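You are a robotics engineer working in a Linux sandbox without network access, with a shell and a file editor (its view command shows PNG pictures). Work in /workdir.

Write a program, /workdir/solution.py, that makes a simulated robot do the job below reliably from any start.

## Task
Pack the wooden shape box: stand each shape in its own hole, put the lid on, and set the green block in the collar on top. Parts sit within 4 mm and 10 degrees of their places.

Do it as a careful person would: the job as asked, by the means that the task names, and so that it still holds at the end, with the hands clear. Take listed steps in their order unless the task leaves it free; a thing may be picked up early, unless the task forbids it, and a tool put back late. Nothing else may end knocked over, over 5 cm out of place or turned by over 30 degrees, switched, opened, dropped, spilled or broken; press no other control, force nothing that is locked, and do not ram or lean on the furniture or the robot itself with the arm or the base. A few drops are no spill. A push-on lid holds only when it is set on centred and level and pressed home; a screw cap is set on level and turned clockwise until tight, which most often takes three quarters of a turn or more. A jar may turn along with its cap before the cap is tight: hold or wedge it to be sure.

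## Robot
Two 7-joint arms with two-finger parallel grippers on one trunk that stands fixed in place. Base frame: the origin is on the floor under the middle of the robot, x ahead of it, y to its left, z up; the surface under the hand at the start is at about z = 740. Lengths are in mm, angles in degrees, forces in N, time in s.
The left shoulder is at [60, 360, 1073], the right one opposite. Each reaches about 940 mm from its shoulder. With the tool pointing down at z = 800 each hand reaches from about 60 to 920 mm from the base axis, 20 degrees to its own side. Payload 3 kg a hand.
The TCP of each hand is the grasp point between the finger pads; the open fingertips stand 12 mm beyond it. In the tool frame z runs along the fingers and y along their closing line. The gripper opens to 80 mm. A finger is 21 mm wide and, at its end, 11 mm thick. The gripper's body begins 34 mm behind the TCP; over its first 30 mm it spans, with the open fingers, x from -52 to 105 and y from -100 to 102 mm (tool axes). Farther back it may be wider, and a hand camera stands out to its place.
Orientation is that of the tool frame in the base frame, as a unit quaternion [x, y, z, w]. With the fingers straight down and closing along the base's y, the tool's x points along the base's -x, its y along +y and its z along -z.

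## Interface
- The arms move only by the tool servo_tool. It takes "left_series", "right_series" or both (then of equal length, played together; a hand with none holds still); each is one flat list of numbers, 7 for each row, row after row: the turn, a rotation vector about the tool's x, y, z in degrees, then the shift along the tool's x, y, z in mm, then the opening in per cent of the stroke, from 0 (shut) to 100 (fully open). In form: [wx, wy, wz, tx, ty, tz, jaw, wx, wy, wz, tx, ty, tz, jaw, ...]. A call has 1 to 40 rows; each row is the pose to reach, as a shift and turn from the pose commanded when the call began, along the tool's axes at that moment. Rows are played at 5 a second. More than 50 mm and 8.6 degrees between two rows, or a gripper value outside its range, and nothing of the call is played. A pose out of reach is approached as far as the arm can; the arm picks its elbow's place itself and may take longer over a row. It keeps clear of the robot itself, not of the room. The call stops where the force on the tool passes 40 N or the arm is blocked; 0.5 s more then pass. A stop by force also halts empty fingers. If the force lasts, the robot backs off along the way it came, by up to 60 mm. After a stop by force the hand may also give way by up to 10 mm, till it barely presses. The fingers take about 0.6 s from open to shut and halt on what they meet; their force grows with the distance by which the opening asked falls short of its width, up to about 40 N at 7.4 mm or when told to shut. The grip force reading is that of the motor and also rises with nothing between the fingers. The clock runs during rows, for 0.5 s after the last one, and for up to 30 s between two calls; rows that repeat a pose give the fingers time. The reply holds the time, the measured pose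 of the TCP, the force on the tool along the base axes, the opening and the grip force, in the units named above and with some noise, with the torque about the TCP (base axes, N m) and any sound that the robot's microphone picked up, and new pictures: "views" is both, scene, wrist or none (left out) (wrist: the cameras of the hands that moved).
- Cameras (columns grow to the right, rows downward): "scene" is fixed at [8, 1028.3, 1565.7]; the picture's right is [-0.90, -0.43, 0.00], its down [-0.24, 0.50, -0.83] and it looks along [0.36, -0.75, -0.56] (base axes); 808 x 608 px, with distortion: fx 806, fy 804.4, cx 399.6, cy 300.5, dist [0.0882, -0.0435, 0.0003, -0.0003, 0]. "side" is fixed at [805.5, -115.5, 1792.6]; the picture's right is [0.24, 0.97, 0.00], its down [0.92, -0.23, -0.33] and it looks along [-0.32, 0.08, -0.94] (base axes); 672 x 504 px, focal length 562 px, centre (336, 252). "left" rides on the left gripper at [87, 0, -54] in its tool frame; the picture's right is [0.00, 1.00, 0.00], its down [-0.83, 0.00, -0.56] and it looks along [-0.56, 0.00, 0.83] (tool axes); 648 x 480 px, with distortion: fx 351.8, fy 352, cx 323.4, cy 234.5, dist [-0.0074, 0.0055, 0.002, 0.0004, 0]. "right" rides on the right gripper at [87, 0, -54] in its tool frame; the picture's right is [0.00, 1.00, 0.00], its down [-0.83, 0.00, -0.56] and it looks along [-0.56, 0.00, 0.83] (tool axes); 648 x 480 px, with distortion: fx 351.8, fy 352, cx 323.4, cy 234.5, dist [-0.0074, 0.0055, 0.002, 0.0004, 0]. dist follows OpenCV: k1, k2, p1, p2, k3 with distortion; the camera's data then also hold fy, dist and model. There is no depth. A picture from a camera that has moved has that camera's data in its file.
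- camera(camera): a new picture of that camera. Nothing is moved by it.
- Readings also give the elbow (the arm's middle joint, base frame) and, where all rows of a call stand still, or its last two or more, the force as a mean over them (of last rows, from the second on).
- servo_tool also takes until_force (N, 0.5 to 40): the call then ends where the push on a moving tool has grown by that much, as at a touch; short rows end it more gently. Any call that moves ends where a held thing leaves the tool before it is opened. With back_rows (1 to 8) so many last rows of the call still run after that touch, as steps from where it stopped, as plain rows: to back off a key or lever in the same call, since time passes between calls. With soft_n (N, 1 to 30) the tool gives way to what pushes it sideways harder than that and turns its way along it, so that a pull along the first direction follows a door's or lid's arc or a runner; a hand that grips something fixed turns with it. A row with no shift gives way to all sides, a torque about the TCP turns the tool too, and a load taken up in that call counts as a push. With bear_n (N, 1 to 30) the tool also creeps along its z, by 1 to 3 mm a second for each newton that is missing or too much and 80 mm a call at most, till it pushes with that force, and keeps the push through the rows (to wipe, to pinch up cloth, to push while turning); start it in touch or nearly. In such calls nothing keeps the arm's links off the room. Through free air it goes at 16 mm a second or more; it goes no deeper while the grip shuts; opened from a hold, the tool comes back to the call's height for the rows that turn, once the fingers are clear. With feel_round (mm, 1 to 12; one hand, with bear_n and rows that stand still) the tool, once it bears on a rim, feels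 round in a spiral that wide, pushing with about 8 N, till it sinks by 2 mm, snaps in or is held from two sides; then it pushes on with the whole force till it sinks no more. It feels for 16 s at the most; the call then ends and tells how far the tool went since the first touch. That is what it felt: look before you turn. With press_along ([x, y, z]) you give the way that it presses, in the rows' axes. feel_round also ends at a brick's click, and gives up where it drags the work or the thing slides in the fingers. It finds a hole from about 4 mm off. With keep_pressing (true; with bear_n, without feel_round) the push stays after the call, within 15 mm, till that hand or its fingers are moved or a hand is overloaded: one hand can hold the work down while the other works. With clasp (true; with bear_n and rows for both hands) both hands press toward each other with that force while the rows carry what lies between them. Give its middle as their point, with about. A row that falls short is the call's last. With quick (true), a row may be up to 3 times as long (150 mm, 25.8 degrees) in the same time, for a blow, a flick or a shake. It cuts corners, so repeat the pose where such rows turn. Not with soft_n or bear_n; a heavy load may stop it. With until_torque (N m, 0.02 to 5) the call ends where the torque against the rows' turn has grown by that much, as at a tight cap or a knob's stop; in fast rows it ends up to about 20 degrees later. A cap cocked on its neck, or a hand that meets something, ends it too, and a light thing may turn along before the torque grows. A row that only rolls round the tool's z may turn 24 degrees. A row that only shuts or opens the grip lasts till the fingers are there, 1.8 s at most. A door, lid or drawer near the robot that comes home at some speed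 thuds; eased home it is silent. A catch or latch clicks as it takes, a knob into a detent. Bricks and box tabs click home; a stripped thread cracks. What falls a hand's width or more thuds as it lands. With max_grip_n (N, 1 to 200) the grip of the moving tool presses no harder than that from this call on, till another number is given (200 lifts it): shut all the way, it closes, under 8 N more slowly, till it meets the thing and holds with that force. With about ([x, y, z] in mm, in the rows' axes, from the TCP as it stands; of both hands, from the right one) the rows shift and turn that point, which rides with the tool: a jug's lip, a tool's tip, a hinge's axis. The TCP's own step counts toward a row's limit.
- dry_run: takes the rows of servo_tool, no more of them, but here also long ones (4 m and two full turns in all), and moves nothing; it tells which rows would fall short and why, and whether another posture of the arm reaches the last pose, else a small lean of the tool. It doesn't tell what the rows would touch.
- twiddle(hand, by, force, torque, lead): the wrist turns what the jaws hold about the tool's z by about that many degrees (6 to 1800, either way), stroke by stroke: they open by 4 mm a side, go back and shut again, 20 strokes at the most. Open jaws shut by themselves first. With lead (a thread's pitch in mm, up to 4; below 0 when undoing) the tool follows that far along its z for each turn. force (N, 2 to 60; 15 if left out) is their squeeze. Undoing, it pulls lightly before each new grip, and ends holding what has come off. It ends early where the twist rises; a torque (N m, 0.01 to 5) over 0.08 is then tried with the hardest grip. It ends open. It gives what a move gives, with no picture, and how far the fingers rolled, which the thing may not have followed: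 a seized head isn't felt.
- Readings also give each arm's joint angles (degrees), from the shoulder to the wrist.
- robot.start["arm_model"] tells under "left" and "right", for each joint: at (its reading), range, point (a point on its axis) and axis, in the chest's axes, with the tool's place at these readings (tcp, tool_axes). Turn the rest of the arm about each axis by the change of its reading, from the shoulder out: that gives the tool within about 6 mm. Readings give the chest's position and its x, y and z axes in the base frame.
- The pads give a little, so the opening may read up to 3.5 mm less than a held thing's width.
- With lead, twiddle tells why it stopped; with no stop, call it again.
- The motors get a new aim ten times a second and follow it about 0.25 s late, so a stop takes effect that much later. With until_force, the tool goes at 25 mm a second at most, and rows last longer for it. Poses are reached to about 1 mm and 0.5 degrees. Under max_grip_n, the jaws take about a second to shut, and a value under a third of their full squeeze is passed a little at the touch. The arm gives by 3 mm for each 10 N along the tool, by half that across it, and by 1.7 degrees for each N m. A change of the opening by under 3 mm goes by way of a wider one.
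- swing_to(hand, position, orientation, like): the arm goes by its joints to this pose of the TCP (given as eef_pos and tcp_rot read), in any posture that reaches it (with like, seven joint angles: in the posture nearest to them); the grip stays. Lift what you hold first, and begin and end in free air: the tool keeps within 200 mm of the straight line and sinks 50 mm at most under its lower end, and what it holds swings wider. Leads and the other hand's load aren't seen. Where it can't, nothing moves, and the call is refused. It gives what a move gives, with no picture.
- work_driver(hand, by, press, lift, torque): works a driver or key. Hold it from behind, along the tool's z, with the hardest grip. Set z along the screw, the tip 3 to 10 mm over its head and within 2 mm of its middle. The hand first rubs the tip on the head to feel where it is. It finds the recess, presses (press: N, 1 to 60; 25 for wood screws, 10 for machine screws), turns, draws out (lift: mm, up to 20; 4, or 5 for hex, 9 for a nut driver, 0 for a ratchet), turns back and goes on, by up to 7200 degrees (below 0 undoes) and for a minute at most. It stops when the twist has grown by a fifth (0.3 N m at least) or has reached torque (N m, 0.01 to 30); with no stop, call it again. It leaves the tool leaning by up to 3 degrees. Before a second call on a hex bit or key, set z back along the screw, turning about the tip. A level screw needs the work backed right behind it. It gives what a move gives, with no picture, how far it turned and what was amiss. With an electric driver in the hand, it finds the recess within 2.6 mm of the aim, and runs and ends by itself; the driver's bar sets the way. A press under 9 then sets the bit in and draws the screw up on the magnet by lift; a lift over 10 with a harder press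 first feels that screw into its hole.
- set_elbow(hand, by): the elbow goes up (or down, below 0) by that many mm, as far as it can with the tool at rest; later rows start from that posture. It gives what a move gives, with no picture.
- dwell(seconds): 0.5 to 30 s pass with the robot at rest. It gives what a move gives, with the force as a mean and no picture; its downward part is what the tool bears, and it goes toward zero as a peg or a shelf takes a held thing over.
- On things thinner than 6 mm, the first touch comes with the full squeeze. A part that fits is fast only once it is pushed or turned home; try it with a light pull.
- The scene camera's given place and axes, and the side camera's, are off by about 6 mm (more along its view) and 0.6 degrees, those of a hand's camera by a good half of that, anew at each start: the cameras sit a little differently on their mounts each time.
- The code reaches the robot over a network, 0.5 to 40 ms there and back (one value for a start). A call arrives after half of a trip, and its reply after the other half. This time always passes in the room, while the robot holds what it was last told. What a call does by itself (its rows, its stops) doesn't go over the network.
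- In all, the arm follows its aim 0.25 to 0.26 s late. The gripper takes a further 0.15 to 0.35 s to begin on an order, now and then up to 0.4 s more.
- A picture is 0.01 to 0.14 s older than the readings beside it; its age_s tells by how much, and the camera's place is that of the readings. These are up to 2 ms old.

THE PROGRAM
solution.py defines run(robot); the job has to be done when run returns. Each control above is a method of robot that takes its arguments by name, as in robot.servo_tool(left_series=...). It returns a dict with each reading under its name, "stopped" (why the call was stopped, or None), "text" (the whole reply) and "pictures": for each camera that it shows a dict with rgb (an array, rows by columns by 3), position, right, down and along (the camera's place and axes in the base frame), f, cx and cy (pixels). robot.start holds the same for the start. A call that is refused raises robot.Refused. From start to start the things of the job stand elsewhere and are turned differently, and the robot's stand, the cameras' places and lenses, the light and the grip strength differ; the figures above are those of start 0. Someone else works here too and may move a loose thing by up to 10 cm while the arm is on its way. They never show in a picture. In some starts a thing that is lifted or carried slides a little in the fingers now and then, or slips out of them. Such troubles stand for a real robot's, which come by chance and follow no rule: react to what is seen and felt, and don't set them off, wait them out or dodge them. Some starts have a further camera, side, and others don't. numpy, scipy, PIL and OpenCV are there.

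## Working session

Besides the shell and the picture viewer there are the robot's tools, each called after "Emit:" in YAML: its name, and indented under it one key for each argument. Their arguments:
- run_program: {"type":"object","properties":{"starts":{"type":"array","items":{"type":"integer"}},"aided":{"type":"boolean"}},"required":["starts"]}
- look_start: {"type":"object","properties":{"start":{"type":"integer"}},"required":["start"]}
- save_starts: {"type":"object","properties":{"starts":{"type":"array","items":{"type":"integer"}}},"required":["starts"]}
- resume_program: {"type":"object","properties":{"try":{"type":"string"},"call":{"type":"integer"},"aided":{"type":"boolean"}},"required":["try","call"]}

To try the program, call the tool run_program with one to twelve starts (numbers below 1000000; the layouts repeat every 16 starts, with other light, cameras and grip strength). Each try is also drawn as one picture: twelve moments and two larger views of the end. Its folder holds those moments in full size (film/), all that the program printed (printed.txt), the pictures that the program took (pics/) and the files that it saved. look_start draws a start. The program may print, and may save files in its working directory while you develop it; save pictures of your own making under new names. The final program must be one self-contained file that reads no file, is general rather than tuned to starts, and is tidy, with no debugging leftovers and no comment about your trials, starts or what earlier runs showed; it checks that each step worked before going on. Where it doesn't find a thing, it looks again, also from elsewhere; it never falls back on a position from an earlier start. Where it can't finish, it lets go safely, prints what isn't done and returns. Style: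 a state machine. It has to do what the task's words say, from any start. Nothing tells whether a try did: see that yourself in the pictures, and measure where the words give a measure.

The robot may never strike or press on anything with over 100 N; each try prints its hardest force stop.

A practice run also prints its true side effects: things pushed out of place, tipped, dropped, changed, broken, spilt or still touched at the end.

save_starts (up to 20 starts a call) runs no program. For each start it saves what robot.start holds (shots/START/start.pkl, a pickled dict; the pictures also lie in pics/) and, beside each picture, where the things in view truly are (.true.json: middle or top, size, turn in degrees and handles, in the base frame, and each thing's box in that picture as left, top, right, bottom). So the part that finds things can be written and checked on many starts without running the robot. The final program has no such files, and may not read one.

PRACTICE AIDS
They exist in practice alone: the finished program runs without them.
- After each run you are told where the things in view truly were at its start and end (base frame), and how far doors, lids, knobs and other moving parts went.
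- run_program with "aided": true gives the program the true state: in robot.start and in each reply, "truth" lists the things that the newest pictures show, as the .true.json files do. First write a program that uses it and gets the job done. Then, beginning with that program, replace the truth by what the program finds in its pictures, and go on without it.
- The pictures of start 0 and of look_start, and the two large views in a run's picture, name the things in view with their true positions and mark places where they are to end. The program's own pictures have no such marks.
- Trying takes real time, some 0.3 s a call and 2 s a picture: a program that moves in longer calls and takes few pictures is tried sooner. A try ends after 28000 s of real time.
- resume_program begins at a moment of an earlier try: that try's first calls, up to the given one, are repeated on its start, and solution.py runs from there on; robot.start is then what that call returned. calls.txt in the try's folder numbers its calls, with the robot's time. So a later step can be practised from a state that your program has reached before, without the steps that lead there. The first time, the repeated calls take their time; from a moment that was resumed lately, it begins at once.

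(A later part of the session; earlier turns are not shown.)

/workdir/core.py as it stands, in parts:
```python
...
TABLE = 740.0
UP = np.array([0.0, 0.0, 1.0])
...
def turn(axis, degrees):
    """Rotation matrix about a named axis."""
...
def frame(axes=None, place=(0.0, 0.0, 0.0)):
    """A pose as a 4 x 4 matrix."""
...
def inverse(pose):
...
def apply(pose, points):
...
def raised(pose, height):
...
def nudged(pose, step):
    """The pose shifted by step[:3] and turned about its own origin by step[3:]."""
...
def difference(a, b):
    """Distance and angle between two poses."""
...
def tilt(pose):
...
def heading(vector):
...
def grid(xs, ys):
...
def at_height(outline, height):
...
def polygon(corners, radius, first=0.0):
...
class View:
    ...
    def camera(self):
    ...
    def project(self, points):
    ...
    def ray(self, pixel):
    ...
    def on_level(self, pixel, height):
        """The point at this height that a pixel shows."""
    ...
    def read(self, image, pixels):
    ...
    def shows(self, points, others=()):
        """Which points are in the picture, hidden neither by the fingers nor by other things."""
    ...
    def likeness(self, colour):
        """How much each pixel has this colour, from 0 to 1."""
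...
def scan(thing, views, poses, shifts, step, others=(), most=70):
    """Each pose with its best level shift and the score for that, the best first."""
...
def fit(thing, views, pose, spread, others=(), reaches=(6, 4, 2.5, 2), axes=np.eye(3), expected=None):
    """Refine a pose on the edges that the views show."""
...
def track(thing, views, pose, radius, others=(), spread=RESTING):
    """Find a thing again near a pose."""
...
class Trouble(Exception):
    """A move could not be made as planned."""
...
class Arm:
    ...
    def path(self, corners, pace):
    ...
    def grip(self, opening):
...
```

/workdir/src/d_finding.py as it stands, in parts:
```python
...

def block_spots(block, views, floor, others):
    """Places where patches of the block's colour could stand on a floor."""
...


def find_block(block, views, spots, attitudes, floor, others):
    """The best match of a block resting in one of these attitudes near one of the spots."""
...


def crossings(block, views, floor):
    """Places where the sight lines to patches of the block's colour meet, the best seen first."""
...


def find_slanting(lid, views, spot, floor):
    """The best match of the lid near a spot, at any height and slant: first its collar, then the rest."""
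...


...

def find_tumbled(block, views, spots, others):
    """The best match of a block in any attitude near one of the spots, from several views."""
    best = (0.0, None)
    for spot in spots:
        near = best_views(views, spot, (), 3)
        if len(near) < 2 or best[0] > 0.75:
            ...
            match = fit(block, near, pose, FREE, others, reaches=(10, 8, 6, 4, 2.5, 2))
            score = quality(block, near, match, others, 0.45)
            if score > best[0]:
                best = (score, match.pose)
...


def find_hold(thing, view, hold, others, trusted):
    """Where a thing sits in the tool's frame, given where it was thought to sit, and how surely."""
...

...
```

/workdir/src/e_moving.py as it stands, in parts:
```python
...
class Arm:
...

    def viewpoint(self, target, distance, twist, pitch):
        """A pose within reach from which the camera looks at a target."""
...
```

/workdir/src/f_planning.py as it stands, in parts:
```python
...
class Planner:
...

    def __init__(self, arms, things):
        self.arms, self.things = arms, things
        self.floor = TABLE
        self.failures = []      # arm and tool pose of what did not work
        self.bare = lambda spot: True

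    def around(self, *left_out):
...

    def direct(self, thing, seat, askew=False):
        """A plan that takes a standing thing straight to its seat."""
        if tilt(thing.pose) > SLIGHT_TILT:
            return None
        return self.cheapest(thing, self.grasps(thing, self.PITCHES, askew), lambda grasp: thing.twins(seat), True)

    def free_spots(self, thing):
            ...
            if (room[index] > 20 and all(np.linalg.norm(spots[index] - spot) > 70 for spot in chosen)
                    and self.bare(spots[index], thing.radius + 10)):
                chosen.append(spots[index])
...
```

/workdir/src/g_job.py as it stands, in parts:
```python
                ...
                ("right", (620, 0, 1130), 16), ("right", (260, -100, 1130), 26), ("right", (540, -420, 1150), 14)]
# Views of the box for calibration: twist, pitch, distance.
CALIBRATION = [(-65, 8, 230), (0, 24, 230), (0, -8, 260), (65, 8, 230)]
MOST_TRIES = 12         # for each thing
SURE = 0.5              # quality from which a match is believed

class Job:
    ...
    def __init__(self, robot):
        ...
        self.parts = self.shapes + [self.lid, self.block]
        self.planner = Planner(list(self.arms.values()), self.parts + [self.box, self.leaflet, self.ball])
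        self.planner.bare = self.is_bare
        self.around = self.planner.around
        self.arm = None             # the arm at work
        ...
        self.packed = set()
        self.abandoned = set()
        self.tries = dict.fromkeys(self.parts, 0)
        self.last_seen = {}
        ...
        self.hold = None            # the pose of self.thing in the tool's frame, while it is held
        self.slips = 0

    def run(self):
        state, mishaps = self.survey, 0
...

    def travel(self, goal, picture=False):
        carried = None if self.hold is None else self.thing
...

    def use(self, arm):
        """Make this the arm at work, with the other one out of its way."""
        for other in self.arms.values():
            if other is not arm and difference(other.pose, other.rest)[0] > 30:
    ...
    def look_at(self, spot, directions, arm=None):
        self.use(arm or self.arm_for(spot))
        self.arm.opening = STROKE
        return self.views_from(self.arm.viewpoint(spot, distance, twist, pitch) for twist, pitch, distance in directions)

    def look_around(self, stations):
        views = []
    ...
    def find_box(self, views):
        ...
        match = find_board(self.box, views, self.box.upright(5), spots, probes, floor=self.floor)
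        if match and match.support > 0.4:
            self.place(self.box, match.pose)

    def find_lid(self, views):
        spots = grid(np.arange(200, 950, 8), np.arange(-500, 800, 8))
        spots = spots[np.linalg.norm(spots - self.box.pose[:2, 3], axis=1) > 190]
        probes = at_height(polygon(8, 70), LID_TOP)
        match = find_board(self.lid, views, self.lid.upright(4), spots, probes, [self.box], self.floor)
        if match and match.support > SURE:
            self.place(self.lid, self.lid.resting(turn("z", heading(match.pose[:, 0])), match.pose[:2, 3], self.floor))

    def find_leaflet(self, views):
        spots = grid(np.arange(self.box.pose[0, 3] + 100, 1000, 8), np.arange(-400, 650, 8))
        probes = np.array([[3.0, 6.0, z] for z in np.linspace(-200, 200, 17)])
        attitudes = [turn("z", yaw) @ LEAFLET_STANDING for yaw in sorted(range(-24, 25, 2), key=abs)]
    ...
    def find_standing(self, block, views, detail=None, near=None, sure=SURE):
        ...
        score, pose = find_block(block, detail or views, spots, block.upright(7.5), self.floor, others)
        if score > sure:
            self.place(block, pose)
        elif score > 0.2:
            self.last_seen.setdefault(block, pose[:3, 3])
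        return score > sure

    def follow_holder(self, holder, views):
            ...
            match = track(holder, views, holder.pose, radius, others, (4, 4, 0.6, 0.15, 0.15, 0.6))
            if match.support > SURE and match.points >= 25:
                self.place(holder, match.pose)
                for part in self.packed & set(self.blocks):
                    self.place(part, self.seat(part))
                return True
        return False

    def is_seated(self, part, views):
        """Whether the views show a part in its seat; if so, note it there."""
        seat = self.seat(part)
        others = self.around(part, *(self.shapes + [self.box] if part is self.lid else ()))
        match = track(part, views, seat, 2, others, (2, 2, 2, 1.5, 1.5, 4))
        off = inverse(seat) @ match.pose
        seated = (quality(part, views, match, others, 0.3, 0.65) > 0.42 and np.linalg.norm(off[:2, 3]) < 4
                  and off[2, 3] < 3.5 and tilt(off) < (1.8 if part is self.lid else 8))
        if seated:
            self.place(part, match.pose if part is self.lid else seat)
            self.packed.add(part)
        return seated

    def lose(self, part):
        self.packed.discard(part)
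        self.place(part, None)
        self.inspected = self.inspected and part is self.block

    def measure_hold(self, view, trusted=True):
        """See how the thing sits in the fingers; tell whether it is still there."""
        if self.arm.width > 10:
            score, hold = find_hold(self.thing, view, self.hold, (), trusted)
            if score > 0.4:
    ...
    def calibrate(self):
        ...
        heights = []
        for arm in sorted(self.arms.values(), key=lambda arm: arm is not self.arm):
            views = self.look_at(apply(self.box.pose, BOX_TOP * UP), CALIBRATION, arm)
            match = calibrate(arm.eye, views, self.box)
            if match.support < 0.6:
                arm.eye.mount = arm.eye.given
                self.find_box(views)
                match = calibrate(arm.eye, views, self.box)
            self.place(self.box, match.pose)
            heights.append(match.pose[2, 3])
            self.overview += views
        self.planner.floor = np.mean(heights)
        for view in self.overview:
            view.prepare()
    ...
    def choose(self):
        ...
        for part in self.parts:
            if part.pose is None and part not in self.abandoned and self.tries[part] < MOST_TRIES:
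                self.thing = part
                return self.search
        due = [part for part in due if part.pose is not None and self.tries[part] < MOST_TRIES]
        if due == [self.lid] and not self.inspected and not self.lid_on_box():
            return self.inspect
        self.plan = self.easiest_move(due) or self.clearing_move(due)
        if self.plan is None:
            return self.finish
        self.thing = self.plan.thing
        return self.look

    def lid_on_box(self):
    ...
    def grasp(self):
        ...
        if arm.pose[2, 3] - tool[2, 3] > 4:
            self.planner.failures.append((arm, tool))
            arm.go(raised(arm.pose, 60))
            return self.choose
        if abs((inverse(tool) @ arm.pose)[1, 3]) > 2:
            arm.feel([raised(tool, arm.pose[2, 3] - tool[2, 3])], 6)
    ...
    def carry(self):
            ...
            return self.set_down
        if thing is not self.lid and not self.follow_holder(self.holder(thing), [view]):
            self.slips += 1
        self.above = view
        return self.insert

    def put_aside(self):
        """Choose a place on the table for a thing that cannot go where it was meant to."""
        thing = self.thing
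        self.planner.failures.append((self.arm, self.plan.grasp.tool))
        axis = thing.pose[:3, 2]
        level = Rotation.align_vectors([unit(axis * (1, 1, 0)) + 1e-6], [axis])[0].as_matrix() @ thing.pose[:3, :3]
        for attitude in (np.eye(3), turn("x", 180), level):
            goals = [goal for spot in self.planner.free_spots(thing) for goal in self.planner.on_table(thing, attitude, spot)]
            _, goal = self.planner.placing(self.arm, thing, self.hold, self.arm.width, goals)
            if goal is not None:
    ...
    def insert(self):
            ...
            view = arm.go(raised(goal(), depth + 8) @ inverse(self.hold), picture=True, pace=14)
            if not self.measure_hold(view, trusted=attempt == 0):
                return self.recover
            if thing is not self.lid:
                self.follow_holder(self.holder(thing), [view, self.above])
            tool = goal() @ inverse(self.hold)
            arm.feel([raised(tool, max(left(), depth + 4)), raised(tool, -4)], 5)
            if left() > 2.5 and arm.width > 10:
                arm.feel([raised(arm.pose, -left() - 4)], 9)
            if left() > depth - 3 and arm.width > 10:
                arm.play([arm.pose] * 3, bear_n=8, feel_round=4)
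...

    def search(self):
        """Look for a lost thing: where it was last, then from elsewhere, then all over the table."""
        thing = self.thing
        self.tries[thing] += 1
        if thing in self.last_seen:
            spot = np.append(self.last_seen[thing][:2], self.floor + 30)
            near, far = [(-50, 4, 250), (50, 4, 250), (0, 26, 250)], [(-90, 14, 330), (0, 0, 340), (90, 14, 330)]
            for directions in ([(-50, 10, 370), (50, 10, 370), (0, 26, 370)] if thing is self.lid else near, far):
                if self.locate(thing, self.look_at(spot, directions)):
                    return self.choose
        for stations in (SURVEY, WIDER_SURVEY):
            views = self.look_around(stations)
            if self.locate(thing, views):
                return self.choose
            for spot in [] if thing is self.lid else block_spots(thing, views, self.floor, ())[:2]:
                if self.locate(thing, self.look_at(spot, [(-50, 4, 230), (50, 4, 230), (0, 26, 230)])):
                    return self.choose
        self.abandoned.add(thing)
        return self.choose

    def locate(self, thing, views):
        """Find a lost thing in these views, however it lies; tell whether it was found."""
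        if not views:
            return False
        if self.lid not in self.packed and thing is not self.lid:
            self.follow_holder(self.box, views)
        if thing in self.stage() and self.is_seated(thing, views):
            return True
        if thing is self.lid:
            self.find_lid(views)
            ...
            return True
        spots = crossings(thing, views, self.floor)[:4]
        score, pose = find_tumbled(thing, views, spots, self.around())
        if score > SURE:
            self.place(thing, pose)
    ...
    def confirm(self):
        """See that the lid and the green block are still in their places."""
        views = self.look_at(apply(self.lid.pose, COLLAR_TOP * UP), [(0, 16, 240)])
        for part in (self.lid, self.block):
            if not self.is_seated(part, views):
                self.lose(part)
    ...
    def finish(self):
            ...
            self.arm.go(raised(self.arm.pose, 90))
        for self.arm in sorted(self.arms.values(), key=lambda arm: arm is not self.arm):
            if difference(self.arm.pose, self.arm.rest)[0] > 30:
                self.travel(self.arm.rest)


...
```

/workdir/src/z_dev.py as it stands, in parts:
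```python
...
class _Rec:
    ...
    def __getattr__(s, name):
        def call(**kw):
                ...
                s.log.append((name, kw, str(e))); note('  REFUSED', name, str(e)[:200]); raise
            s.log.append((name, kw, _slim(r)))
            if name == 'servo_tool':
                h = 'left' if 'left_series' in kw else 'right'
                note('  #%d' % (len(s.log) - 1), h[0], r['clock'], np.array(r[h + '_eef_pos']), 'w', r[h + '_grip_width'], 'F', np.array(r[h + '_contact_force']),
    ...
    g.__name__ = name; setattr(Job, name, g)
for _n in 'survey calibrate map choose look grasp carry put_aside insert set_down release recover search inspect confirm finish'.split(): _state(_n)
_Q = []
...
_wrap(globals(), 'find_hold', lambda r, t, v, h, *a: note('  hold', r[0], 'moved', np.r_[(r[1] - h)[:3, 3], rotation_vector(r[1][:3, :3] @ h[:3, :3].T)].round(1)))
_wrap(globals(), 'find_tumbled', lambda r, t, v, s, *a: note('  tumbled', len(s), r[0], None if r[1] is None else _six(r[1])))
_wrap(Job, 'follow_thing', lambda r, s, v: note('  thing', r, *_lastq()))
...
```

```bash
cd /workdir && cp -r src src_v011 && python3 - <<'E'
import re
def sub(f,a,b,n=1):
    s=open(f).read(); assert s.count(a)>=1,(f,a); assert n!=1 or s.count(a)==1,(f,a,s.count(a)); open(f,'w').write(s.replace(a,b))
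D='src/d_finding.py'; G='src/g_job.py'; F='src/f_planning.py'
# ---- finding
s=open(D).read()
i=s.index('def block_spots'); j=s.index('def find_block')
s=s[:i]+'''def is_open(spot, others):
    """Whether a spot is within the arms' range and not inside one of these things."""
    return (120 < spot[0] < 980 and abs(spot[1]) < 900
            and all(other.distance(spot[None])[0] > other.berth for other in others))


def prominent(block, views, spots):
    """Distinct spots, in the order of how much more of the block's colour shows at them than round them."""
    probes = np.vstack([6 * np.eye(3), -6 * np.eye(3), at_height(polygon(12, 44), 0)]) + np.reshape(spots, (-1, 1, 3))
    shown = sum(view.read(view.likeness(block.colour) * view.clear, view.project(probes)) for view in views)
    distinct = []
    for index in np.argsort(1.5 * shown[:, 6:].mean(axis=1) - shown[:, :6].mean(axis=1)):
        if all(np.linalg.norm(spots[index] - known) > 12 for known in distinct):
            distinct.append(spots[index])
    return distinct


def block_spots(block, views, floor, others):
    """Places where patches of the block's colour could stand on a floor."""
    spots = []
    for view in views:
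        for pixel in view.blobs(block.colour, 14):
            spot = view.on_level(pixel, floor + 21)
            if is_open(spot, others) and view.shows(spot[None], others)[0]:
                spots.append(spot)
    return prominent(block, views, spots)[:24]


'''+s[j:]
i=s.index('def crossings'); j=s.index('def find_slanting')
s=s[:i]+'''def crossings(block, views, floor, others):
    """Places where the sight lines to patches of the block's colour meet."""
    lines = [(view.camera[:3, 3], view.ray(pixel)) for view in views for pixel in view.blobs(block.colour, 10)]
    spots = []
    for (a, u), (b, v) in itertools.combinations(lines, 2):
        if np.linalg.norm(a - b) > 40 and u @ v < 0.985:
            s, t = np.linalg.lstsq(np.column_stack([u, -v]), b - a, rcond=None)[0]
            spot = (a + s * u + b + t * v) / 2
            if np.linalg.norm(a + s * u - spot) < 7 and floor < spot[2] < floor + 125 and is_open(spot, others):
                spots.append(spot)
    return prominent(block, views, spots)


'''+s[j:]
open(D,'w').write(s)
sub(D,'''def find_tumbled(block, views, spots, others):
    """The best match of a block in any attitude near one of the spots, from several views."""
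    best = (0.0, None)
    for spot in spots:
''','''def could_lie(block, pose, floor, others):
    """Whether a block at this pose would rest on something without being inside it."""
    hull = apply(pose, block.hull)
    lowest = hull[:, 2].min() - floor
    return (lowest > -4 and is_open(pose[:3, 3], others)
            and (lowest < 20 or any(other.distance(hull).min() < 6 for other in others)))


def find_tumbled(block, views, floor, others):
    """The best match of a block in any attitude and at any height, from several views."""
    best = (0.0, None)
    for spot in crossings(block, views, floor, others)[:4]:
''')
sub(D,'''            score = quality(block, near, match, others, 0.45)
            if score > best[0]:''','''            score = quality(block, near, match, others, 0.45)
            if score > best[0] and could_lie(block, match.pose, floor, others):''')
i=open(D).read().index('def find_hold'); s=open(D).read()[:i]
s+='''def find_hold(thing, view, hold, untouched):
    """How surely a thing is seen in the fingers, and its pose in the tool's frame, which was thought to be hold.

    A block that has touched nothing may have slid, but is taken to have tipped only if that fits clearly better.
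    """
    axes, start = view.tool[:3, :3], view.tool @ hold

    def attempt(pose, spread=(10, 3, 10, 3, 10, 6), reaches=(12, 8, 5, 3, 2)):
        match = fit(thing, [view], pose, spread, (), reaches, axes)
        return quality(thing, [view], match, (), 0.35, 0.7), match.pose

    score, pose = attempt(start)
    if score < 0.7:
        spins = (-30, -15, 0, 15, 30) if isinstance(thing, Block) else (0,)
        poses = [view.tool @ nudged(hold @ frame(turn("z", spin)), np.array([0, 0, sink, 0, pitch, 0]))
                 for sink in range(-6, 16, 3) for pitch in range(-30, 31, 6) for spin in spins]
        ranked = scan(thing, [view], poses, np.outer(np.arange(-12, 13, 2), axes[:2, 0]), 2.5, most=50)
        score, pose = max([(score, pose)] + [attempt(found) for _, found in ranked[:4]], key=lambda entry: entry[0])
    if untouched and isinstance(thing, Block):
        change, sunk = inverse(start) @ pose, axes[:, 2] @ (pose - start)[:3, 3]
        slid = abs(sunk) > 2.2
        upright = frame(start[:3, :3] @ turn("z", heading(change[:, 0])), pose[:3, 3] - (not slid) * sunk * axes[:, 2])
        steady = attempt(upright, (3, 3, 2 if slid else 0.1, 0.2, 0.2, 2), (5, 4, 2.5, 2))
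        if tilt(change) < 4.5 or tilt(change) < 12 and steady[0] > score - 0.15:
            score, pose = max(score, steady[0]), steady[1]
    return score, inverse(view.tool) @ pose
'''
open(D,'w').write(s)
# ---- planning
sub(F,'''    def __init__(self, arms, things):
        self.arms, self.things = arms, things
''','''    def __init__(self, arms, things, is_bare):
        self.arms, self.things, self.is_bare = arms, things, is_bare
''')
sub(F,'''        self.bare = lambda spot: True
''','')
sub(F,'self.bare(','self.is_bare(')
sub(F,'''        if tilt(thing.pose) > SLIGHT_TILT:
            return None
''','''        if tilt(thing.pose) > SLIGHT_TILT or self.is_taken(thing, seat):
            return None
''')
sub(F,'''    def direct(self,''','''    def is_taken(self, thing, seat):
        """Whether a stray block lies on the way down to a seat."""
        points = np.vstack([apply(raised(seat, height), thing.hull) for height in (0, 15, 30, 45)])
        return any(isinstance(other, Block) and other.distance(points).min() < 2 for other in self.around(thing))

    def direct(self,''')
# ---- job
sub(G,'''        self.planner = Planner(list(self.arms.values()), self.parts + [self.box, self.leaflet, self.ball])
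        self.planner.bare = self.is_bare
''','''        things = self.parts + [self.box, self.leaflet, self.ball]
        self.planner = Planner(list(self.arms.values()), things, self.is_bare)
''')
sub(G,'''        self.abandoned = set()
''','''        self.postponed = set()      # parts that a search has not turned up
''')
sub(G,'''        self.slips = 0

    def run''','''        self.view_above = None      # taken over the goal, before going down
        self.setbacks = 0           # since the thing was picked up

    def run''')
s=open(G).read().replace('self.slips','self.setbacks').replace('self.above','self.view_above'); open(G,'w').write(s)
sub(G,'''        self.use(arm or self.arm_for(spot))
        self.arm.opening = STROKE
        return self.views_from(self.arm.viewpoint(spot, distance, twist, pitch) for twist, pitch, distance in directions)
''','''        self.use(arm or self.arm_for(spot))
        if self.hold is None:
            self.arm.opening = STROKE
        return self.views_from(self.arm.viewpoint(spot, *direction) for direction in directions)
''')
sub('src/e_moving.py','def viewpoint(self, target, distance, twist, pitch):','def viewpoint(self, target, twist, pitch, distance):')
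sub(G,'''        if match and match.support > 0.4:
            self.place(self.box, match.pose)

    def find_lid(self, views):
        spots = grid(np.arange(200, 950, 8), np.arange(-500, 800, 8))
        spots = spots[np.linalg.norm(spots - self.box.pose[:2, 3], axis=1) > 190]
        probes = at_height(polygon(8, 70), LID_TOP)
        match = find_board(self.lid, views, self.lid.upright(4), spots, probes, [self.box], self.floor)
        if match and match.support > SURE:
            self.place(self.lid, self.lid.resting(turn("z", heading(match.pose[:, 0])), match.pose[:2, 3], self.floor))
''','''        if match and match.support > 0.4:
            self.place_holder(self.box, match.pose)

    def find_lid(self, views):
        """Look for the lid on the table or, once it is on, for the closed box."""
        closed = self.lid in self.packed
        spots = grid(np.arange(200, 950, 8), np.arange(-500, 800, 8))
        spots = spots[(np.linalg.norm(spots - self.box.pose[:2, 3], axis=1) < 190) == closed]
        level, others = (self.floor + BOX_LEDGE, []) if closed else (self.floor, [self.box])
        probes = at_height(polygon(8, 70), LID_TOP)
        match = find_board(self.lid, views, self.lid.upright(4), spots, probes, others, level)
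        if match and match.support > SURE:
            self.place_holder(self.lid, self.lid.resting(turn("z", heading(match.pose[:, 0])), match.pose[:, 3], level))
''')
sub(G,'''        if score > sure:
            self.place(block, pose)
        elif score > 0.2:
            self.last_seen.setdefault(block, pose[:3, 3])
        return score > sure
''','''        if score > sure:
            self.place(block, pose)
        return score > sure
''')
sub(G,'''            if match.support > SURE and match.points >= 25:
                self.place(holder, match.pose)
                for part in self.packed & set(self.blocks):
                    self.place(part, self.seat(part))
                return True
''','''            if match.support > SURE and match.points >= (25 if radius < 10 else 50):
                self.place_holder(holder, match.pose)
                return True
''')
sub(G,'''    def travel(self''','''    def place_holder(self, holder, pose):
        """Note where the box or lid is, and with it all that is packed."""
        if holder in self.packed:
            nearest = min(holder.twins(pose), key=lambda twin: difference(twin, holder.pose)[1])
            self.place(self.box, nearest @ inverse(holder.pose) @ self.box.pose)
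        self.place(holder, pose)
        for part in self.packed & set(self.blocks):
            self.place(part, self.seat(part))

    def travel(self''')
sub(G,'''    def measure_hold(self, view, trusted=True):''','''    def measure_hold(self, view, untouched=True):''')
sub(G,'find_hold(self.thing, view, self.hold, (), trusted)','find_hold(self.thing, view, self.hold, untouched)')
sub(G,'trusted=attempt == 0','untouched=attempt == 0')
sub(G,'''            views = self.look_at(apply(self.box.pose, BOX_TOP * UP), CALIBRATION, arm)
            match = calibrate(arm.eye, views, self.box)
            if match.support < 0.6:
                arm.eye.mount = arm.eye.given
                self.find_box(views)
                match = calibrate(arm.eye, views, self.box)
            self.place(self.box, match.pose)
            heights.append(match.pose[2, 3])
            self.overview += views
        self.planner.floor = np.mean(heights)
''','''            for enough in (0.8, 0.7, 0.5):
                views = self.look_at(apply(self.box.pose, BOX_TOP * UP), CALIBRATION, arm)
                match = calibrate(arm.eye, views, self.box) if views else None
                if match and match.support > enough:
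                    self.place(self.box, match.pose)
                    heights.append(match.pose[2, 3])
                    self.overview += views
                    break
                arm.eye.mount = arm.eye.given
                self.find_box(views[-2:])
        self.planner.floor = np.mean(heights or TABLE)
''')
sub(G,'''            if part.pose is None and part not in self.abandoned and self.tries[part] < MOST_TRIES:
                self.thing = part
                return self.search
        due = [part for part in due if part.pose is not None and self.tries[part] < MOST_TRIES]
        if due == [self.lid] and not self.inspected and not self.lid_on_box():
            return self.inspect
        self.plan = self.easiest_move(due) or self.clearing_move(due)
        if self.plan is None:
            return self.finish
        self.thing = self.plan.thing
        return self.look
''','''            if part.pose is None and part not in self.postponed and self.tries[part] < MOST_TRIES:
                self.thing = part
                return self.search
        due = [part for part in due if self.tries[part] < MOST_TRIES]
        known = [part for part in due if part.pose is not None]
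        if known == [self.lid] and not self.inspected and not self.lid_on_box():
            return self.inspect
        self.plan = self.easiest_move(known) or self.clearing_move(known)
        if self.plan:
            self.thing = self.plan.thing
            return self.look
        return self.doubt if due else self.finish

    def doubt(self):
        """Nothing can be moved: forget where one of the parts that are due was seen, and search for it anew."""
        self.thing = min(self.stage(), key=self.tries.get)
        self.tries[self.thing] += 2
        self.last_seen.pop(self.thing, None)
        self.planner.failures.clear()
        self.lose(self.thing)
        return self.search
''')
sub(G,'''        if thing is not self.lid and not self.follow_holder(self.holder(thing), [view]):
            self.setbacks += 1
        self.view_above = view
        return self.insert

''','''        if thing is not self.lid and not self.follow_holder(self.holder(thing), [view]):
            return self.seek_box
        self.view_above = view
        return self.insert if difference(self.seat(thing), goal)[0] < 8 else self.carry

    def seek_box(self):
        """The box is not under the thing in the hand: look for it from higher up."""
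        holder = self.holder(self.thing)
        self.setbacks += 1
        views = self.look_at(apply(holder.pose, BOX_TOP * UP), FROM_AFAR, self.arm)
        (self.find_box if holder is self.box else self.find_lid)(views)
        return self.carry

''')
sub(G,'''        self.planner.failures.append((self.arm, self.plan.grasp.tool))
        axis = thing.pose[:3, 2]''','''        self.planner.failures.append((self.arm, self.plan.grasp.tool))
        self.inspected = self.inspected and thing is self.block
        axis = thing.pose[:3, 2]''')
sub(G,'''            if thing is not self.lid:
                self.follow_holder(self.holder(thing), [view, self.view_above])
            tool = goal() @ inverse(self.hold)
            arm.feel([raised(tool, max(left(), depth + 4)), raised(tool, -4)], 5)
''','''            if thing is not self.lid:
                self.follow_holder(self.holder(thing), [view, self.view_above])
            tool = goal() @ inverse(self.hold)
            if difference(goal(), self.plan.goal)[0] > 14:
                break
            arm.feel([raised(tool, max(left(), depth + 4)), raised(tool, -4)], 5)
''')
sub(G,'''        self.planner.failures.append((arm, tool))
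        self.setbacks += 1
        return self.carry
''','''        self.planner.failures.append((arm, tool))
        self.setbacks += MOST_SETBACKS if thing is self.lid else 1
        return self.carry
''')
sub(G,'goals if self.setbacks < 3 else []','goals if self.setbacks < MOST_SETBACKS else []')
sub(G,'''MOST_TRIES = 12         # for each thing
''','''CLOSE_UP = [(-50, 4, 240), (50, 4, 240), (0, 26, 240)]
FROM_AFAR = [(-60, 10, 360), (60, 10, 360), (0, 24, 360)]
MOST_TRIES = 12         # for each thing
MOST_SETBACKS = 3       # with a thing in the hand, before it is put aside
''')
sub(G,'# Views of the box for calibration: twist, pitch, distance.','# Ways to look at a spot: twist, pitch, distance.')
s=open(G).read()
i=s.index('    def search(self)'); j=s.index('    def locate(self')
s=s[:i]+'''    def search(self):
        """Look for a lost thing until it is found or there is nowhere else to look."""
        thing = self.thing
        self.tries[thing] += 1
        self.postponed.add(thing)
        if any(self.locate(thing, views) for views in self.search_views(thing)):
            self.postponed.discard(thing)
        return self.choose

    def search_views(self, thing):
        """Sets of views, taken as they are asked for: of where a thing was last, then of the whole table."""
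        if thing in self.last_seen:
            spot = np.append(self.last_seen[thing][:2], self.floor + 30)
            if thing is not self.lid:
                yield self.look_at(spot, CLOSE_UP)
            yield from self.with_close_ups(thing, self.look_at(spot, FROM_AFAR))
        for stations in (SURVEY, WIDER_SURVEY):
            yield from self.with_close_ups(thing, self.look_around(stations))

    def with_close_ups(self, thing, views):
        """These views, then close ones of the places where they show the colour of a block."""
        yield views
        if views and thing is not self.lid:
            others = self.around(*self.blocks)
            spots = block_spots(thing, views, self.floor, others) + crossings(thing, views, self.floor, others)
            for spot in prominent(thing, views, spots, 60)[:2]:
                yield self.look_at(spot, CLOSE_UP)

'''+s[j:]
open(G,'w').write(s)
sub(D,'def prominent(block, views, spots):','def prominent(block, views, spots, apart=12):')
sub(D,'known) > 12 for known in distinct','known) > apart for known in distinct')
sub(G,'''        spots = crossings(thing, views, self.floor)[:4]
        score, pose = find_tumbled(thing, views, spots, self.around())
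''','''        score, pose = find_tumbled(thing, views, self.floor, self.around())
''')
sub(G,'''        if self.lid not in self.packed and thing is not self.lid:
            self.follow_holder(self.box, views)
''','''        if self.lid not in self.packed:
            self.follow_holder(self.box, views)
        elif thing is self.block:
            self.follow_holder(self.lid, views)
''')
sub(G,'''        for self.arm in sorted(self.arms.values(), key=lambda arm: arm is not self.arm):
            if difference(self.arm.pose, self.arm.rest)[0] > 30:
                self.travel(self.arm.rest)
''','''        self.use(None)
''')
sub(G,'''        """Make this the arm at work, with the other one out of its way."""
        for other in self.arms.values():''','''        """Make this the arm at work, with any other one out of its way."""
        for other in self.arms_in_turn():''')
sub(G,'''    def use(self, arm):''','''    def arms_in_turn(self):
        return sorted(self.arms.values(), key=lambda arm: arm is not self.arm)

    def use(self, arm):''')
sub(G,'''        for arm in sorted(self.arms.values(), key=lambda arm: arm is not self.arm):
            for enough''','''        for arm in self.arms_in_turn():
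            for enough''')
E
grep -n "def run" -A12 src/g_job.py | head -30; cat build.py
```

```text
46:    def run(self):
47-        state, mishaps = self.survey, 0
48-        while state:
49-            try:
50-                state = state()
51-            except Trouble as trouble:
52-                print("Trouble:", str(trouble).splitlines()[0])
53-                mishaps += 1
54-                state = self.recover if mishaps < 25 else None if state == self.finish else self.finish
55-
56-    # ---- helpers
57-
58-    @property
--
616:def run(robot):
617-    job = Job(robot)
618-    job.run()
619-    missing = [part.name for part in job.parts if part not in job.packed]
620-    print("Not done: " + ", ".join(missing) + " not in place." if missing else "The box is packed.")
import glob,sys
core=''.join(open(f).read() for f in sorted(glob.glob('src/[a-y]_*.py'))).rstrip()+'\n'
open('core.py','w').write(core)
if len(sys.argv)>1:
    open('solution.py','w').write(core+(open('src/z_dev.py').read() if sys.argv[1]=='dev' else ''))
```

```bash
cd /workdir && python3 - <<'E'
def sub(f,a,b):
    s=open(f).read(); assert s.count(a)==1,(f,a,s.count(a)); open(f,'w').write(s.replace(a,b))
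G='src/g_job.py'; Z='src/z_dev.py'
sub(G,'''        """Whether the views show a part in its seat; if so, note it there."""
        seat = self.seat(part)
        others = self.around(part, *(self.shapes + [self.box] if part is self.lid else ()))
        match = track(part, views, seat, 2, others, (2, 2, 2, 1.5, 1.5, 4))
        off = inverse(seat) @ match.pose
        seated = (quality(part, views, match, others, 0.3, 0.65) > 0.42 and np.linalg.norm(off[:2, 3]) < 4
                  and off[2, 3] < 3.5 and tilt(off) < (1.8 if part is self.lid else 8))
        if seated:
            self.place(part, match.pose if part is self.lid else seat)
            self.packed.add(part)
        return seated
''','''        """Whether the views show a part in its seat; if so, note it there.

        The lid hides the box. It can only lie level at its seat's height if it is on, so the box is where it is.
        """
        seat = self.seat(part)
        radius, slant, hidden = (12, 1.8, [self.box, *self.shapes]) if part is self.lid else (2, 8, [])
        others = self.around(part, *hidden)
        match = track(part, views, seat, radius, others, (radius, radius, 2, 1.5, 1.5, 4))
        off = inverse(seat) @ match.pose
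        if (quality(part, views, match, others, 0.3, 0.65) < 0.42 or np.linalg.norm(off[:2, 3]) > 2 * radius
                or not -6 < off[2, 3] < 3.5 or tilt(off) > slant):
            return False
        self.packed.add(part)
        self.place(part, seat)
        if part is self.lid:
            self.place_holder(part, match.pose)
        return True
''')
sub(G,'''        views = self.look_at(apply(self.lid.pose, COLLAR_TOP * UP), [(0, 16, 240)])
''','''        views = self.look_at(apply(self.lid.pose, COLLAR_TOP * UP), [(0, 16, 240)])
        self.follow_holder(self.lid, views)
''')
sub(Z,"calibrate map choose look grasp carry put_aside","calibrate map choose doubt look grasp carry seek_box put_aside")
sub(Z,"lambda r, t, v, s, *a: note('  tumbled', len(s), r[0]","lambda r, t, v, *a: note('  tumbled', r[0]")
sub(Z,"def run(robot):\n    rec = _Rec(robot)\n",'''_wrap(globals(), 'find_slanting', lambda r, *a: note('  slanting', r.support, r.in_sight, _six(r.pose)))
_wrap(Job, 'locate', lambda r, s, t, v: note('  located', r, None if t.pose is None else _six(t.pose).round(), 'truth', _TRUTH.get({'lid': 'shape box lid', 'green block': 'top block'}.get(t.name, t.name + ' shape'))))
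_TRUTH = {}
def _sabotage(robot):
    rng = np.random.default_rng(int(abs(robot.start['pictures']['scene']['f'] * 1000)) + SEED)
    done = set(); carry, look = Job.carry, Job.look
    def shift(): 
        a = rng.uniform(0, 6.28); return np.array([np.cos(a), np.sin(a), 0, 0, 0, 0]) * rng.uniform(30, 100) + (0, 0, 0, 0, 0, rng.uniform(-25, 25))
    def bad_carry(s):
        t = s.thing
        if s.plan.packs and ('box', t) not in done and rng.random() < P_BOX:
            h = s.lid if s.lid in s.packed else s.box; d = shift(); note('SABOTAGE box', d); s.place_holder(h, nudged(h.pose, d))
        done.add(('box', t))
        if s.plan.packs and t not in done and rng.random() < P_DROP.get(t.name, P_DROP['any']):
            done.add(t); arm = s.arm
            _, goal = s.planner.placing(arm, t, s.hold, arm.width, t.twins(s.seat(t)))
            if goal is not None:
                poses = arm.path(s.planner.route(arm, raised(goal, 58) @ inverse(s.hold), t, s.hold), 34)
                k = int(rng.uniform(0.15, 1.0) * len(poses)) + 1
                note('SABOTAGE drop', t.name, k, len(poses))
                arm.follow(poses[:k]); arm.grip(arm.width + 8); arm.grip(0)
                raise Trouble('dropped')
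        done.add(t)
        return carry(s)
    def bad_look(s):
        t = s.thing
        if ('look', t) not in done and rng.random() < P_MOVE:
            d = shift(); old = t.pose; s.place(t, nudged(old, d)); plan = s.next_move(t)
            if plan: s.plan = plan; note('SABOTAGE moved', t.name, d)
            else: s.place(t, old)
        done.add(('look', t))
        return look(s)
    bad_carry.__name__, bad_look.__name__ = 'carry', 'look'
    Job.carry, Job.look = bad_carry, bad_look
SEED, P_BOX, P_MOVE, P_DROP = 0, 0.0, 0.0, {'any': 0.3, 'lid': 0.0, 'green block': 0.5}
def run(robot):
    rec = _Rec(robot)
    if 'truth' in robot.start: _sabotage(robot)
''')
sub(Z,"            s.log.append((name, kw, _slim(r)))\n","            s.log.append((name, kw, _slim(r)))\n            for x in r.get('truth') or []: _TRUTH[x['name']] = (len(s.log) - 1, x.get('centre'), x.get('yaw'), x.get('tilt'))\n")
E
python3 build.py dev && export OMP_NUM_THREADS=1 && python3 - <<'E'
from logs import *
log,T=load(17); print(T['star shape'])
E
cat > t21.py <<'E'
from offl import *
import glob
from multiprocessing import Pool
L=pickle.load(open('layouts.pkl','rb'))
def one(run):
    n=int(run.split('start')[1]); job,V=setup(run); calib(job,V); t0=time.process_time(); job.map(); o=[]
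    for t in job.parts:
        if t.pose is None: o.append(t.name+' NONE'); continue
        d=min((K.difference(q,L[n%16][t.name]) for q in t.twins(t.pose)),key=lambda d:d[1])
        if d[0]>3.5 or d[1]>8: o.append('%s %.1f/%.1f'%(t.name,*d))
    return run,o,'%.0fs'%(time.process_time()-t0)
if __name__=='__main__':
    cv2.setNumThreads(1)
    with Pool(2) as p:
        for r in p.imap(one,sorted(sum([glob.glob('runs/'+a+'*') for a in sys.argv[1:]],[]))): print(*r)
E
timeout 550 python3 t21.py 010 011
```

```text
{'name': 'star shape', 'centre': [799.0, -65.0, 760.0], 'size': [41.0, 39.0, 40.0], 'yaw': 127.0, 'tilt': 0, 'foot_top_z': [740.0, 780.0]}
runs/010_start37 [] 27s
runs/010_start38 [] 28s
runs/010_start42 [] 37s
runs/010_start43 [] 32s
runs/010_start47 [] 30s
runs/010_start49 [] 32s
runs/011_start50 [] 35s
runs/011_start55 [] 33s
runs/011_start56 [] 32s
runs/011_start57 [] 32s
runs/011_start60 [] 34s
runs/011_start61 [] 30s
runs/011_start62 [] 31s
```

Emit:
run_program:
  starts: [64,67,68,73,77]
  aided: true

```text
start 64: the program ran to its end; ended at 724 s after 294 calls; force stops 0; side effects: none; picture: runs/012_start64/film.png
truly, at the start (base frame, mm): square shape middle [697.0, -255.0, 760.0], turned -159.0 degrees; oval shape middle [557.0, -177.0, 760.0], turned 165.0 degrees; hexagon shape middle [357.0, -227.0, 760.0], turned -118.0 degrees; rectangle shape middle [619.0, -369.0, 760.0], turned 118.0 degrees; diamond shape middle [452.0, -127.0, 760.0], turned 143.0 degrees; star shape middle [720.0, -335.0, 760.0], turned 172.0 degrees; parallelogram shape middle [747.0, -131.0, 760.0], turned -62.0 degrees; clover shape middle [414.0, 21.0, 760.0], turned -5.0 degrees; shape box lid middle [552.0, 275.0, 772.0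], turned -106.0 degrees; top block middle [497.0, -248.0, 760.0], turned -58.0 degrees; shape box middle [595.0, 25.0, 764.0], turned -90.0 degrees; face plate middle [565.0, -565.0, 748.0], turned -89.0 degrees; battery pack middle [710.0, -480.0, 749.0], turned -84.0 degrees; shape set leaflet middle [902.0, -51.0, 873.0], turned -94.0 degrees; rumble motor middle [695.0, -555.0, 751.0], turned -90.0 degrees; tennis ball middle [798.0, -440.0, 777.0], turned 78.0 degrees
truly, at the end (base frame, mm): square shape middle [531.0, 89.0, 790.0], turned -70.0 degrees; oval shape middle [532.0, 24.0, 790.0], turned 180.0 degrees; hexagon shape middle [531.0, -38.0, 790.0], turned -91.0 degrees; rectangle shape middle [595.0, 90.0, 790.0], turned -90.0 degrees; diamond shape middle [594.0, -38.0, 790.0], turned -1.0 degrees; star shape middle [657.0, 91.0, 790.0], turned 54.0 degrees; parallelogram shape middle [659.0, 25.0, 790.0], turned -91.0 degrees; clover shape middle [659.0, -39.0, 790.0], turned 45.0 degrees; shape box lid middle [595.0, 25.0, 802.0], turned -90.0 degrees; top block middle [539.0, -110.0, 760.0], turned -54.0 degrees; face plate middle [565.0, -565.0, 748.0], turned -89.0 degrees; folded orange shorts middle [444.0, 761.0, 762.0], turned -89.0 degrees; rumble motor middle [695.0, -555.0, 751.0], turned -90.0 degrees; battery pack middle [710.0, -480.0, 749.0], turned -84.0 degrees; rumble motor middle [695.0, -610.0, 751.0], turned -90.0 degrees
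Trouble: dropped
The star slipped out of the fingers.
Trouble: dropped
The diamond slipped out of the fingers.
Trouble: dropped
The square slipped out of the fingers.
Trouble: dropped
The oval slipped out of the fingers.
Trouble: dropped
The hexagon slipped out of the fingers.
Trouble: dropped
The green block slipped out of the fingers.
Not done: green block not in place.

start 67: the program ran to its end; ended at 864 s after 319 calls; force stops 0; side effects: none; picture: runs/012_start67/film.png
truly, at the start (base frame, mm): square shape middle [450.0, 107.0, 760.0], turned -146.0 degrees; oval shape middle [563.0, 22.0, 760.0], turned -155.0 degrees; hexagon shape middle [740.0, -28.0, 760.0], turned 85.0 degrees; rectangle shape middle [751.0, 127.0, 760.0], turned 31.0 degrees; diamond shape middle [645.0, -3.0, 760.0], turned 126.0 degrees; star shape middle [479.0, -63.0, 760.0], turned -118.0 degrees; parallelogram shape middle [430.0, -141.0, 760.0], turned 7.0 degrees; clover shape middle [420.0, -204.0, 760.0], turned -71.0 degrees; shape box lid middle [583.0, 442.0, 772.0], turned -170.0 degrees; top block middle [671.0, -211.0, 760.0], turned 69.0 degrees; shape box middle [595.0, 175.0, 764.0], turned -90.0 degrees; tennis ball middle [812.0, -289.0, 777.0], turned 98.0 degrees; battery pack middle [710.0, -330.0, 749.0], turned -84.0 degrees; odds dish middle [812.0, -289.0, 753.0], turned 98.0 degrees; rumble motor middle [695.0, -405.0, 751.0], turned -90.0 degrees; face plate middle [565.0, -415.0, 748.0], turned -89.0 degrees
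truly, at the end (base frame, mm): square shape middle [532.0, 238.0, 790.0], turned -160.0 degrees; oval shape middle [531.0, 175.0, 790.0], turned 178.0 degrees; hexagon shape middle [531.0, 111.0, 790.0], turned -150.0 degrees; rectangle shape middle [595.0, 239.0, 790.0], turned -90.0 degrees; diamond shape middle [595.0, 110.0, 790.0], turned -1.0 degrees; star shape middle [660.0, 238.0, 790.0], turned -163.0 degrees; parallelogram shape middle [658.0, 176.0, 790.0], turned 89.0 degrees; clover shape middle [660.0, 111.0, 790.0], turned 46.0 degrees; shape box lid middle [596.0, 176.0, 802.0], turned -180.0 degrees; top block middle [597.0, 176.0, 840.0], turned -45.0 degrees; face plate middle [565.0, -415.0, 748.0], turned -89.0 degrees; rumble motor middle [695.0, -460.0, 751.0], turned -90.0 degrees; console case middle [598.0, -715.0, 761.0], turned -90.0 degrees; joystick module middle [700.0, -520.0, 758.0], turned -78.0 degrees; rumble motor middle [695.0, -405.0, 751.0], turned -90.0 degrees
Trouble: dropped
The diamond slipped out of the fingers.
Trouble: dropped
The oval slipped out of the fingers.
Trouble: dropped
The green block slipped out of the fingers.
The box is packed.

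start 68: the program ran to its end; ended at 1192 s after 479 calls; force stops 0; side effects: none; picture: runs/012_start68/film.png
truly, at the start (base frame, mm): square shape middle [494.0, -125.0, 760.0], turned -104.0 degrees; oval shape middle [578.0, -47.0, 760.0], turned 36.0 degrees; hexagon shape middle [392.0, -37.0, 760.0], turned -53.0 degrees; rectangle shape middle [678.0, 15.0, 760.0], turned -161.0 degrees; diamond shape middle [401.0, -240.0, 760.0], turned 102.0 degrees; star shape middle [772.0, -99.0, 760.0], turned -44.0 degrees; parallelogram shape middle [655.0, -117.0, 760.0], turned -170.0 degrees; clover shape middle [500.0, -11.0, 760.0], turned -124.0 degrees; shape box lid middle [452.0, 459.0, 772.0], turned 167.0 degrees; top block middle [687.0, -233.0, 760.0], turned 66.0 degrees; shape box middle [595.0, 175.0, 764.0], turned -90.0 degrees; battery pack middle [710.0, -330.0, 749.0], turned -84.0 degrees; face plate middle [565.0, -415.0, 748.0], turned -89.0 degrees; tennis ball middle [851.0, -212.0, 777.0], turned 62.0 degrees; rumble motor middle [695.0, -405.0, 751.0], turned -90.0 degrees; odds dish middle [851.0, -212.0, 753.0], turned 62.0 degrees
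truly, at the end (base frame, mm): square shape middle [530.0, 240.0, 790.0], turned 20.0 degrees; oval shape middle [532.0, 174.0, 790.0], turned -1.0 degrees; hexagon shape middle [531.0, 111.0, 790.0], turned 32.0 degrees; rectangle shape middle [594.0, 240.0, 790.0], turned 90.0 degrees; diamond shape middle [595.0, 110.0, 790.0], turned -180.0 degrees; star shape middle [660.0, 237.0, 790.0], turned 18.0 degrees; parallelogram shape middle [659.0, 175.0, 790.0], turned 92.0 degrees; clover shape middle [659.0, 111.0, 790.0], turned -44.0 degrees; shape box lid middle [451.0, 459.0, 772.0], turned 168.0 degrees; top block middle [584.0, 172.0, 808.0], turned 124.0 degrees; face plate middle [565.0, -415.0, 748.0], turned -89.0 degrees; rumble motor middle [695.0, -460.0, 751.0], turned -90.0 degrees; console case middle [598.0, -715.0, 761.0], turned -90.0 degrees; rumble motor middle [695.0, -405.0, 751.0], turned -90.0 degrees; joystick module middle [700.0, -520.0, 758.0], turned -78.0 degrees
Trouble: dropped
The hexagon slipped out of the fingers.
Trouble: dropped
The rectangle slipped out of the fingers.
Trouble: stopped in row 9 (right hand): the held thing left the tool; the commanded pose is now the measured one
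The star slipped out of the fingers.
Trouble: stopped in row 9 (left hand): the held thing left the tool; the commanded pose is now the measured one
The lid slipped out of the fingers.
Trouble: stopped in row 8 (right hand): the held thing left the tool; the commanded pose is now the measured one
The green block slipped out of the fingers.
A view is left out: stopped in row 11 (right hand): the held thing left the tool; the commanded pose is now the measured one
The green block slipped out of the fingers.
Not done: green block not in place.

start 73: the program ran to its end; ended at 542 s after 210 calls; force stops 0; side effects: none; picture: runs/012_start73/film.png
truly, at the start (base frame, mm): square shape middle [486.0, -222.0, 760.0], turned -174.0 degrees; oval shape middle [449.0, -35.0, 760.0], turned -83.0 degrees; hexagon shape middle [631.0, -246.0, 760.0], turned -148.0 degrees; rectangle shape middle [695.0, -36.0, 760.0], turned -130.0 degrees; diamond shape middle [610.0, -173.0, 760.0], turned 102.0 degrees; star shape middle [769.0, -195.0, 760.0], turned 82.0 degrees; parallelogram shape middle [409.0, -102.0, 760.0], turned 150.0 degrees; clover shape middle [599.0, -71.0, 760.0], turned 133.0 degrees; shape box lid middle [468.0, 401.0, 772.0], turned -118.0 degrees; top block middle [305.0, -21.0, 760.0], turned -159.0 degrees; shape box middle [595.0, 125.0, 764.0], turned -90.0 degrees; shape set leaflet middle [913.0, 184.0, 873.0], turned -91.0 degrees; face plate middle [565.0, -465.0, 748.0], turned -89.0 degrees; battery pack middle [710.0, -380.0, 749.0], turned -84.0 degrees; rumble motor middle [695.0, -455.0, 751.0], turned -90.0 degrees; tennis ball middle [826.0, -345.0, 777.0], turned 52.0 degrees
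truly, at the end (base frame, mm): square shape middle [531.0, 188.0, 790.0], turned -161.0 degrees; oval shape middle [531.0, 125.0, 790.0], turned -2.0 degrees; hexagon shape middle [530.0, 60.0, 790.0], turned -150.0 degrees; rectangle shape middle [595.0, 189.0, 790.0], turned 90.0 degrees; diamond shape middle [595.0, 62.0, 790.0], turned 179.0 degrees; star shape middle [658.0, 190.0, 790.0], turned 54.0 degrees; parallelogram shape middle [659.0, 126.0, 790.0], turned -91.0 degrees; clover shape middle [660.0, 61.0, 790.0], turned 135.0 degrees; shape box lid middle [595.0, 125.0, 802.0], turned 180.0 degrees; top block middle [595.0, 124.0, 840.0], turned 90.0 degrees; face plate middle [565.0, -465.0, 748.0], turned -89.0 degrees; rumble motor middle [695.0, -455.0, 751.0], turned -90.0 degrees; rumble motor middle [695.0, -510.0, 751.0], turned -90.0 degrees; joystick module middle [700.0, -570.0, 758.0], turned -78.0 degrees; battery pack middle [710.0, -380.0, 749.0], turned -84.0 degrees
Trouble: dropped
The clover slipped out of the fingers.
Trouble: dropped
The oval slipped out of the fingers.
Trouble: dropped
The green block slipped out of the fingers.
The box is packed.

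start 77: the program ran to its end; ended at 726 s after 262 calls; force stops 0; side effects: none; picture: runs/012_start77/film.png
truly, at the start (base frame, mm): square shape middle [802.0, 258.0, 760.0], turned -68.0 degrees; oval shape middle [795.0, 184.0, 760.0], turned 126.0 degrees; hexagon shape middle [709.0, -191.0, 760.0], turned -100.0 degrees; rectangle shape middle [593.0, 71.0, 760.0], turned 155.0 degrees; diamond shape middle [428.0, 36.0, 760.0], turned -76.0 degrees; star shape middle [540.0, -48.0, 760.0], turned -157.0 degrees; parallelogram shape middle [473.0, -103.0, 760.0], turned -36.0 degrees; clover shape middle [668.0, 25.0, 760.0], turned -141.0 degrees; shape box lid middle [673.0, 542.0, 772.0], turned 90.0 degrees; top block middle [579.0, -136.0, 760.0], turned 58.0 degrees; shape box middle [645.0, 225.0, 764.0], turned -90.0 degrees; battery pack middle [760.0, -280.0, 749.0], turned -84.0 degrees; face plate middle [615.0, -365.0, 748.0], turned -89.0 degrees; rumble motor middle [745.0, -355.0, 751.0], turned -90.0 degrees; tennis ball middle [894.0, -234.0, 777.0], turned 66.0 degrees; brass thumb nut middle [800.0, -355.0, 748.0], turned -90.0 degrees
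truly, at the end (base frame, mm): square shape middle [674.0, 241.0, 802.0], turned -172.0 degrees; oval shape middle [582.0, 226.0, 790.0], turned -1.0 degrees; hexagon shape middle [580.0, 161.0, 790.0], turned 30.0 degrees; rectangle shape middle [645.0, 288.0, 790.0], turned 90.0 degrees; diamond shape middle [644.0, 161.0, 790.0], turned 2.0 degrees; star shape middle [708.0, 288.0, 790.0], turned 126.0 degrees; parallelogram shape middle [708.0, 224.0, 790.0], turned -90.0 degrees; clover shape middle [709.0, 160.0, 790.0], turned -135.0 degrees; shape box lid middle [673.0, 542.0, 772.0], turned 90.0 degrees; top block middle [579.0, -136.0, 760.0], turned 58.0 degrees; face plate middle [615.0, -365.0, 748.0], turned -89.0 degrees; console case middle [648.0, -665.0, 761.0], turned -90.0 degrees
Trouble: dropped
The clover slipped out of the fingers.
Trouble: dropped
The diamond slipped out of the fingers.
Trouble: dropped
The square slipped out of the fingers.
Trouble: dropped
The hexagon slipped out of the fingers.
Not done: square, lid, green block not in place.
```

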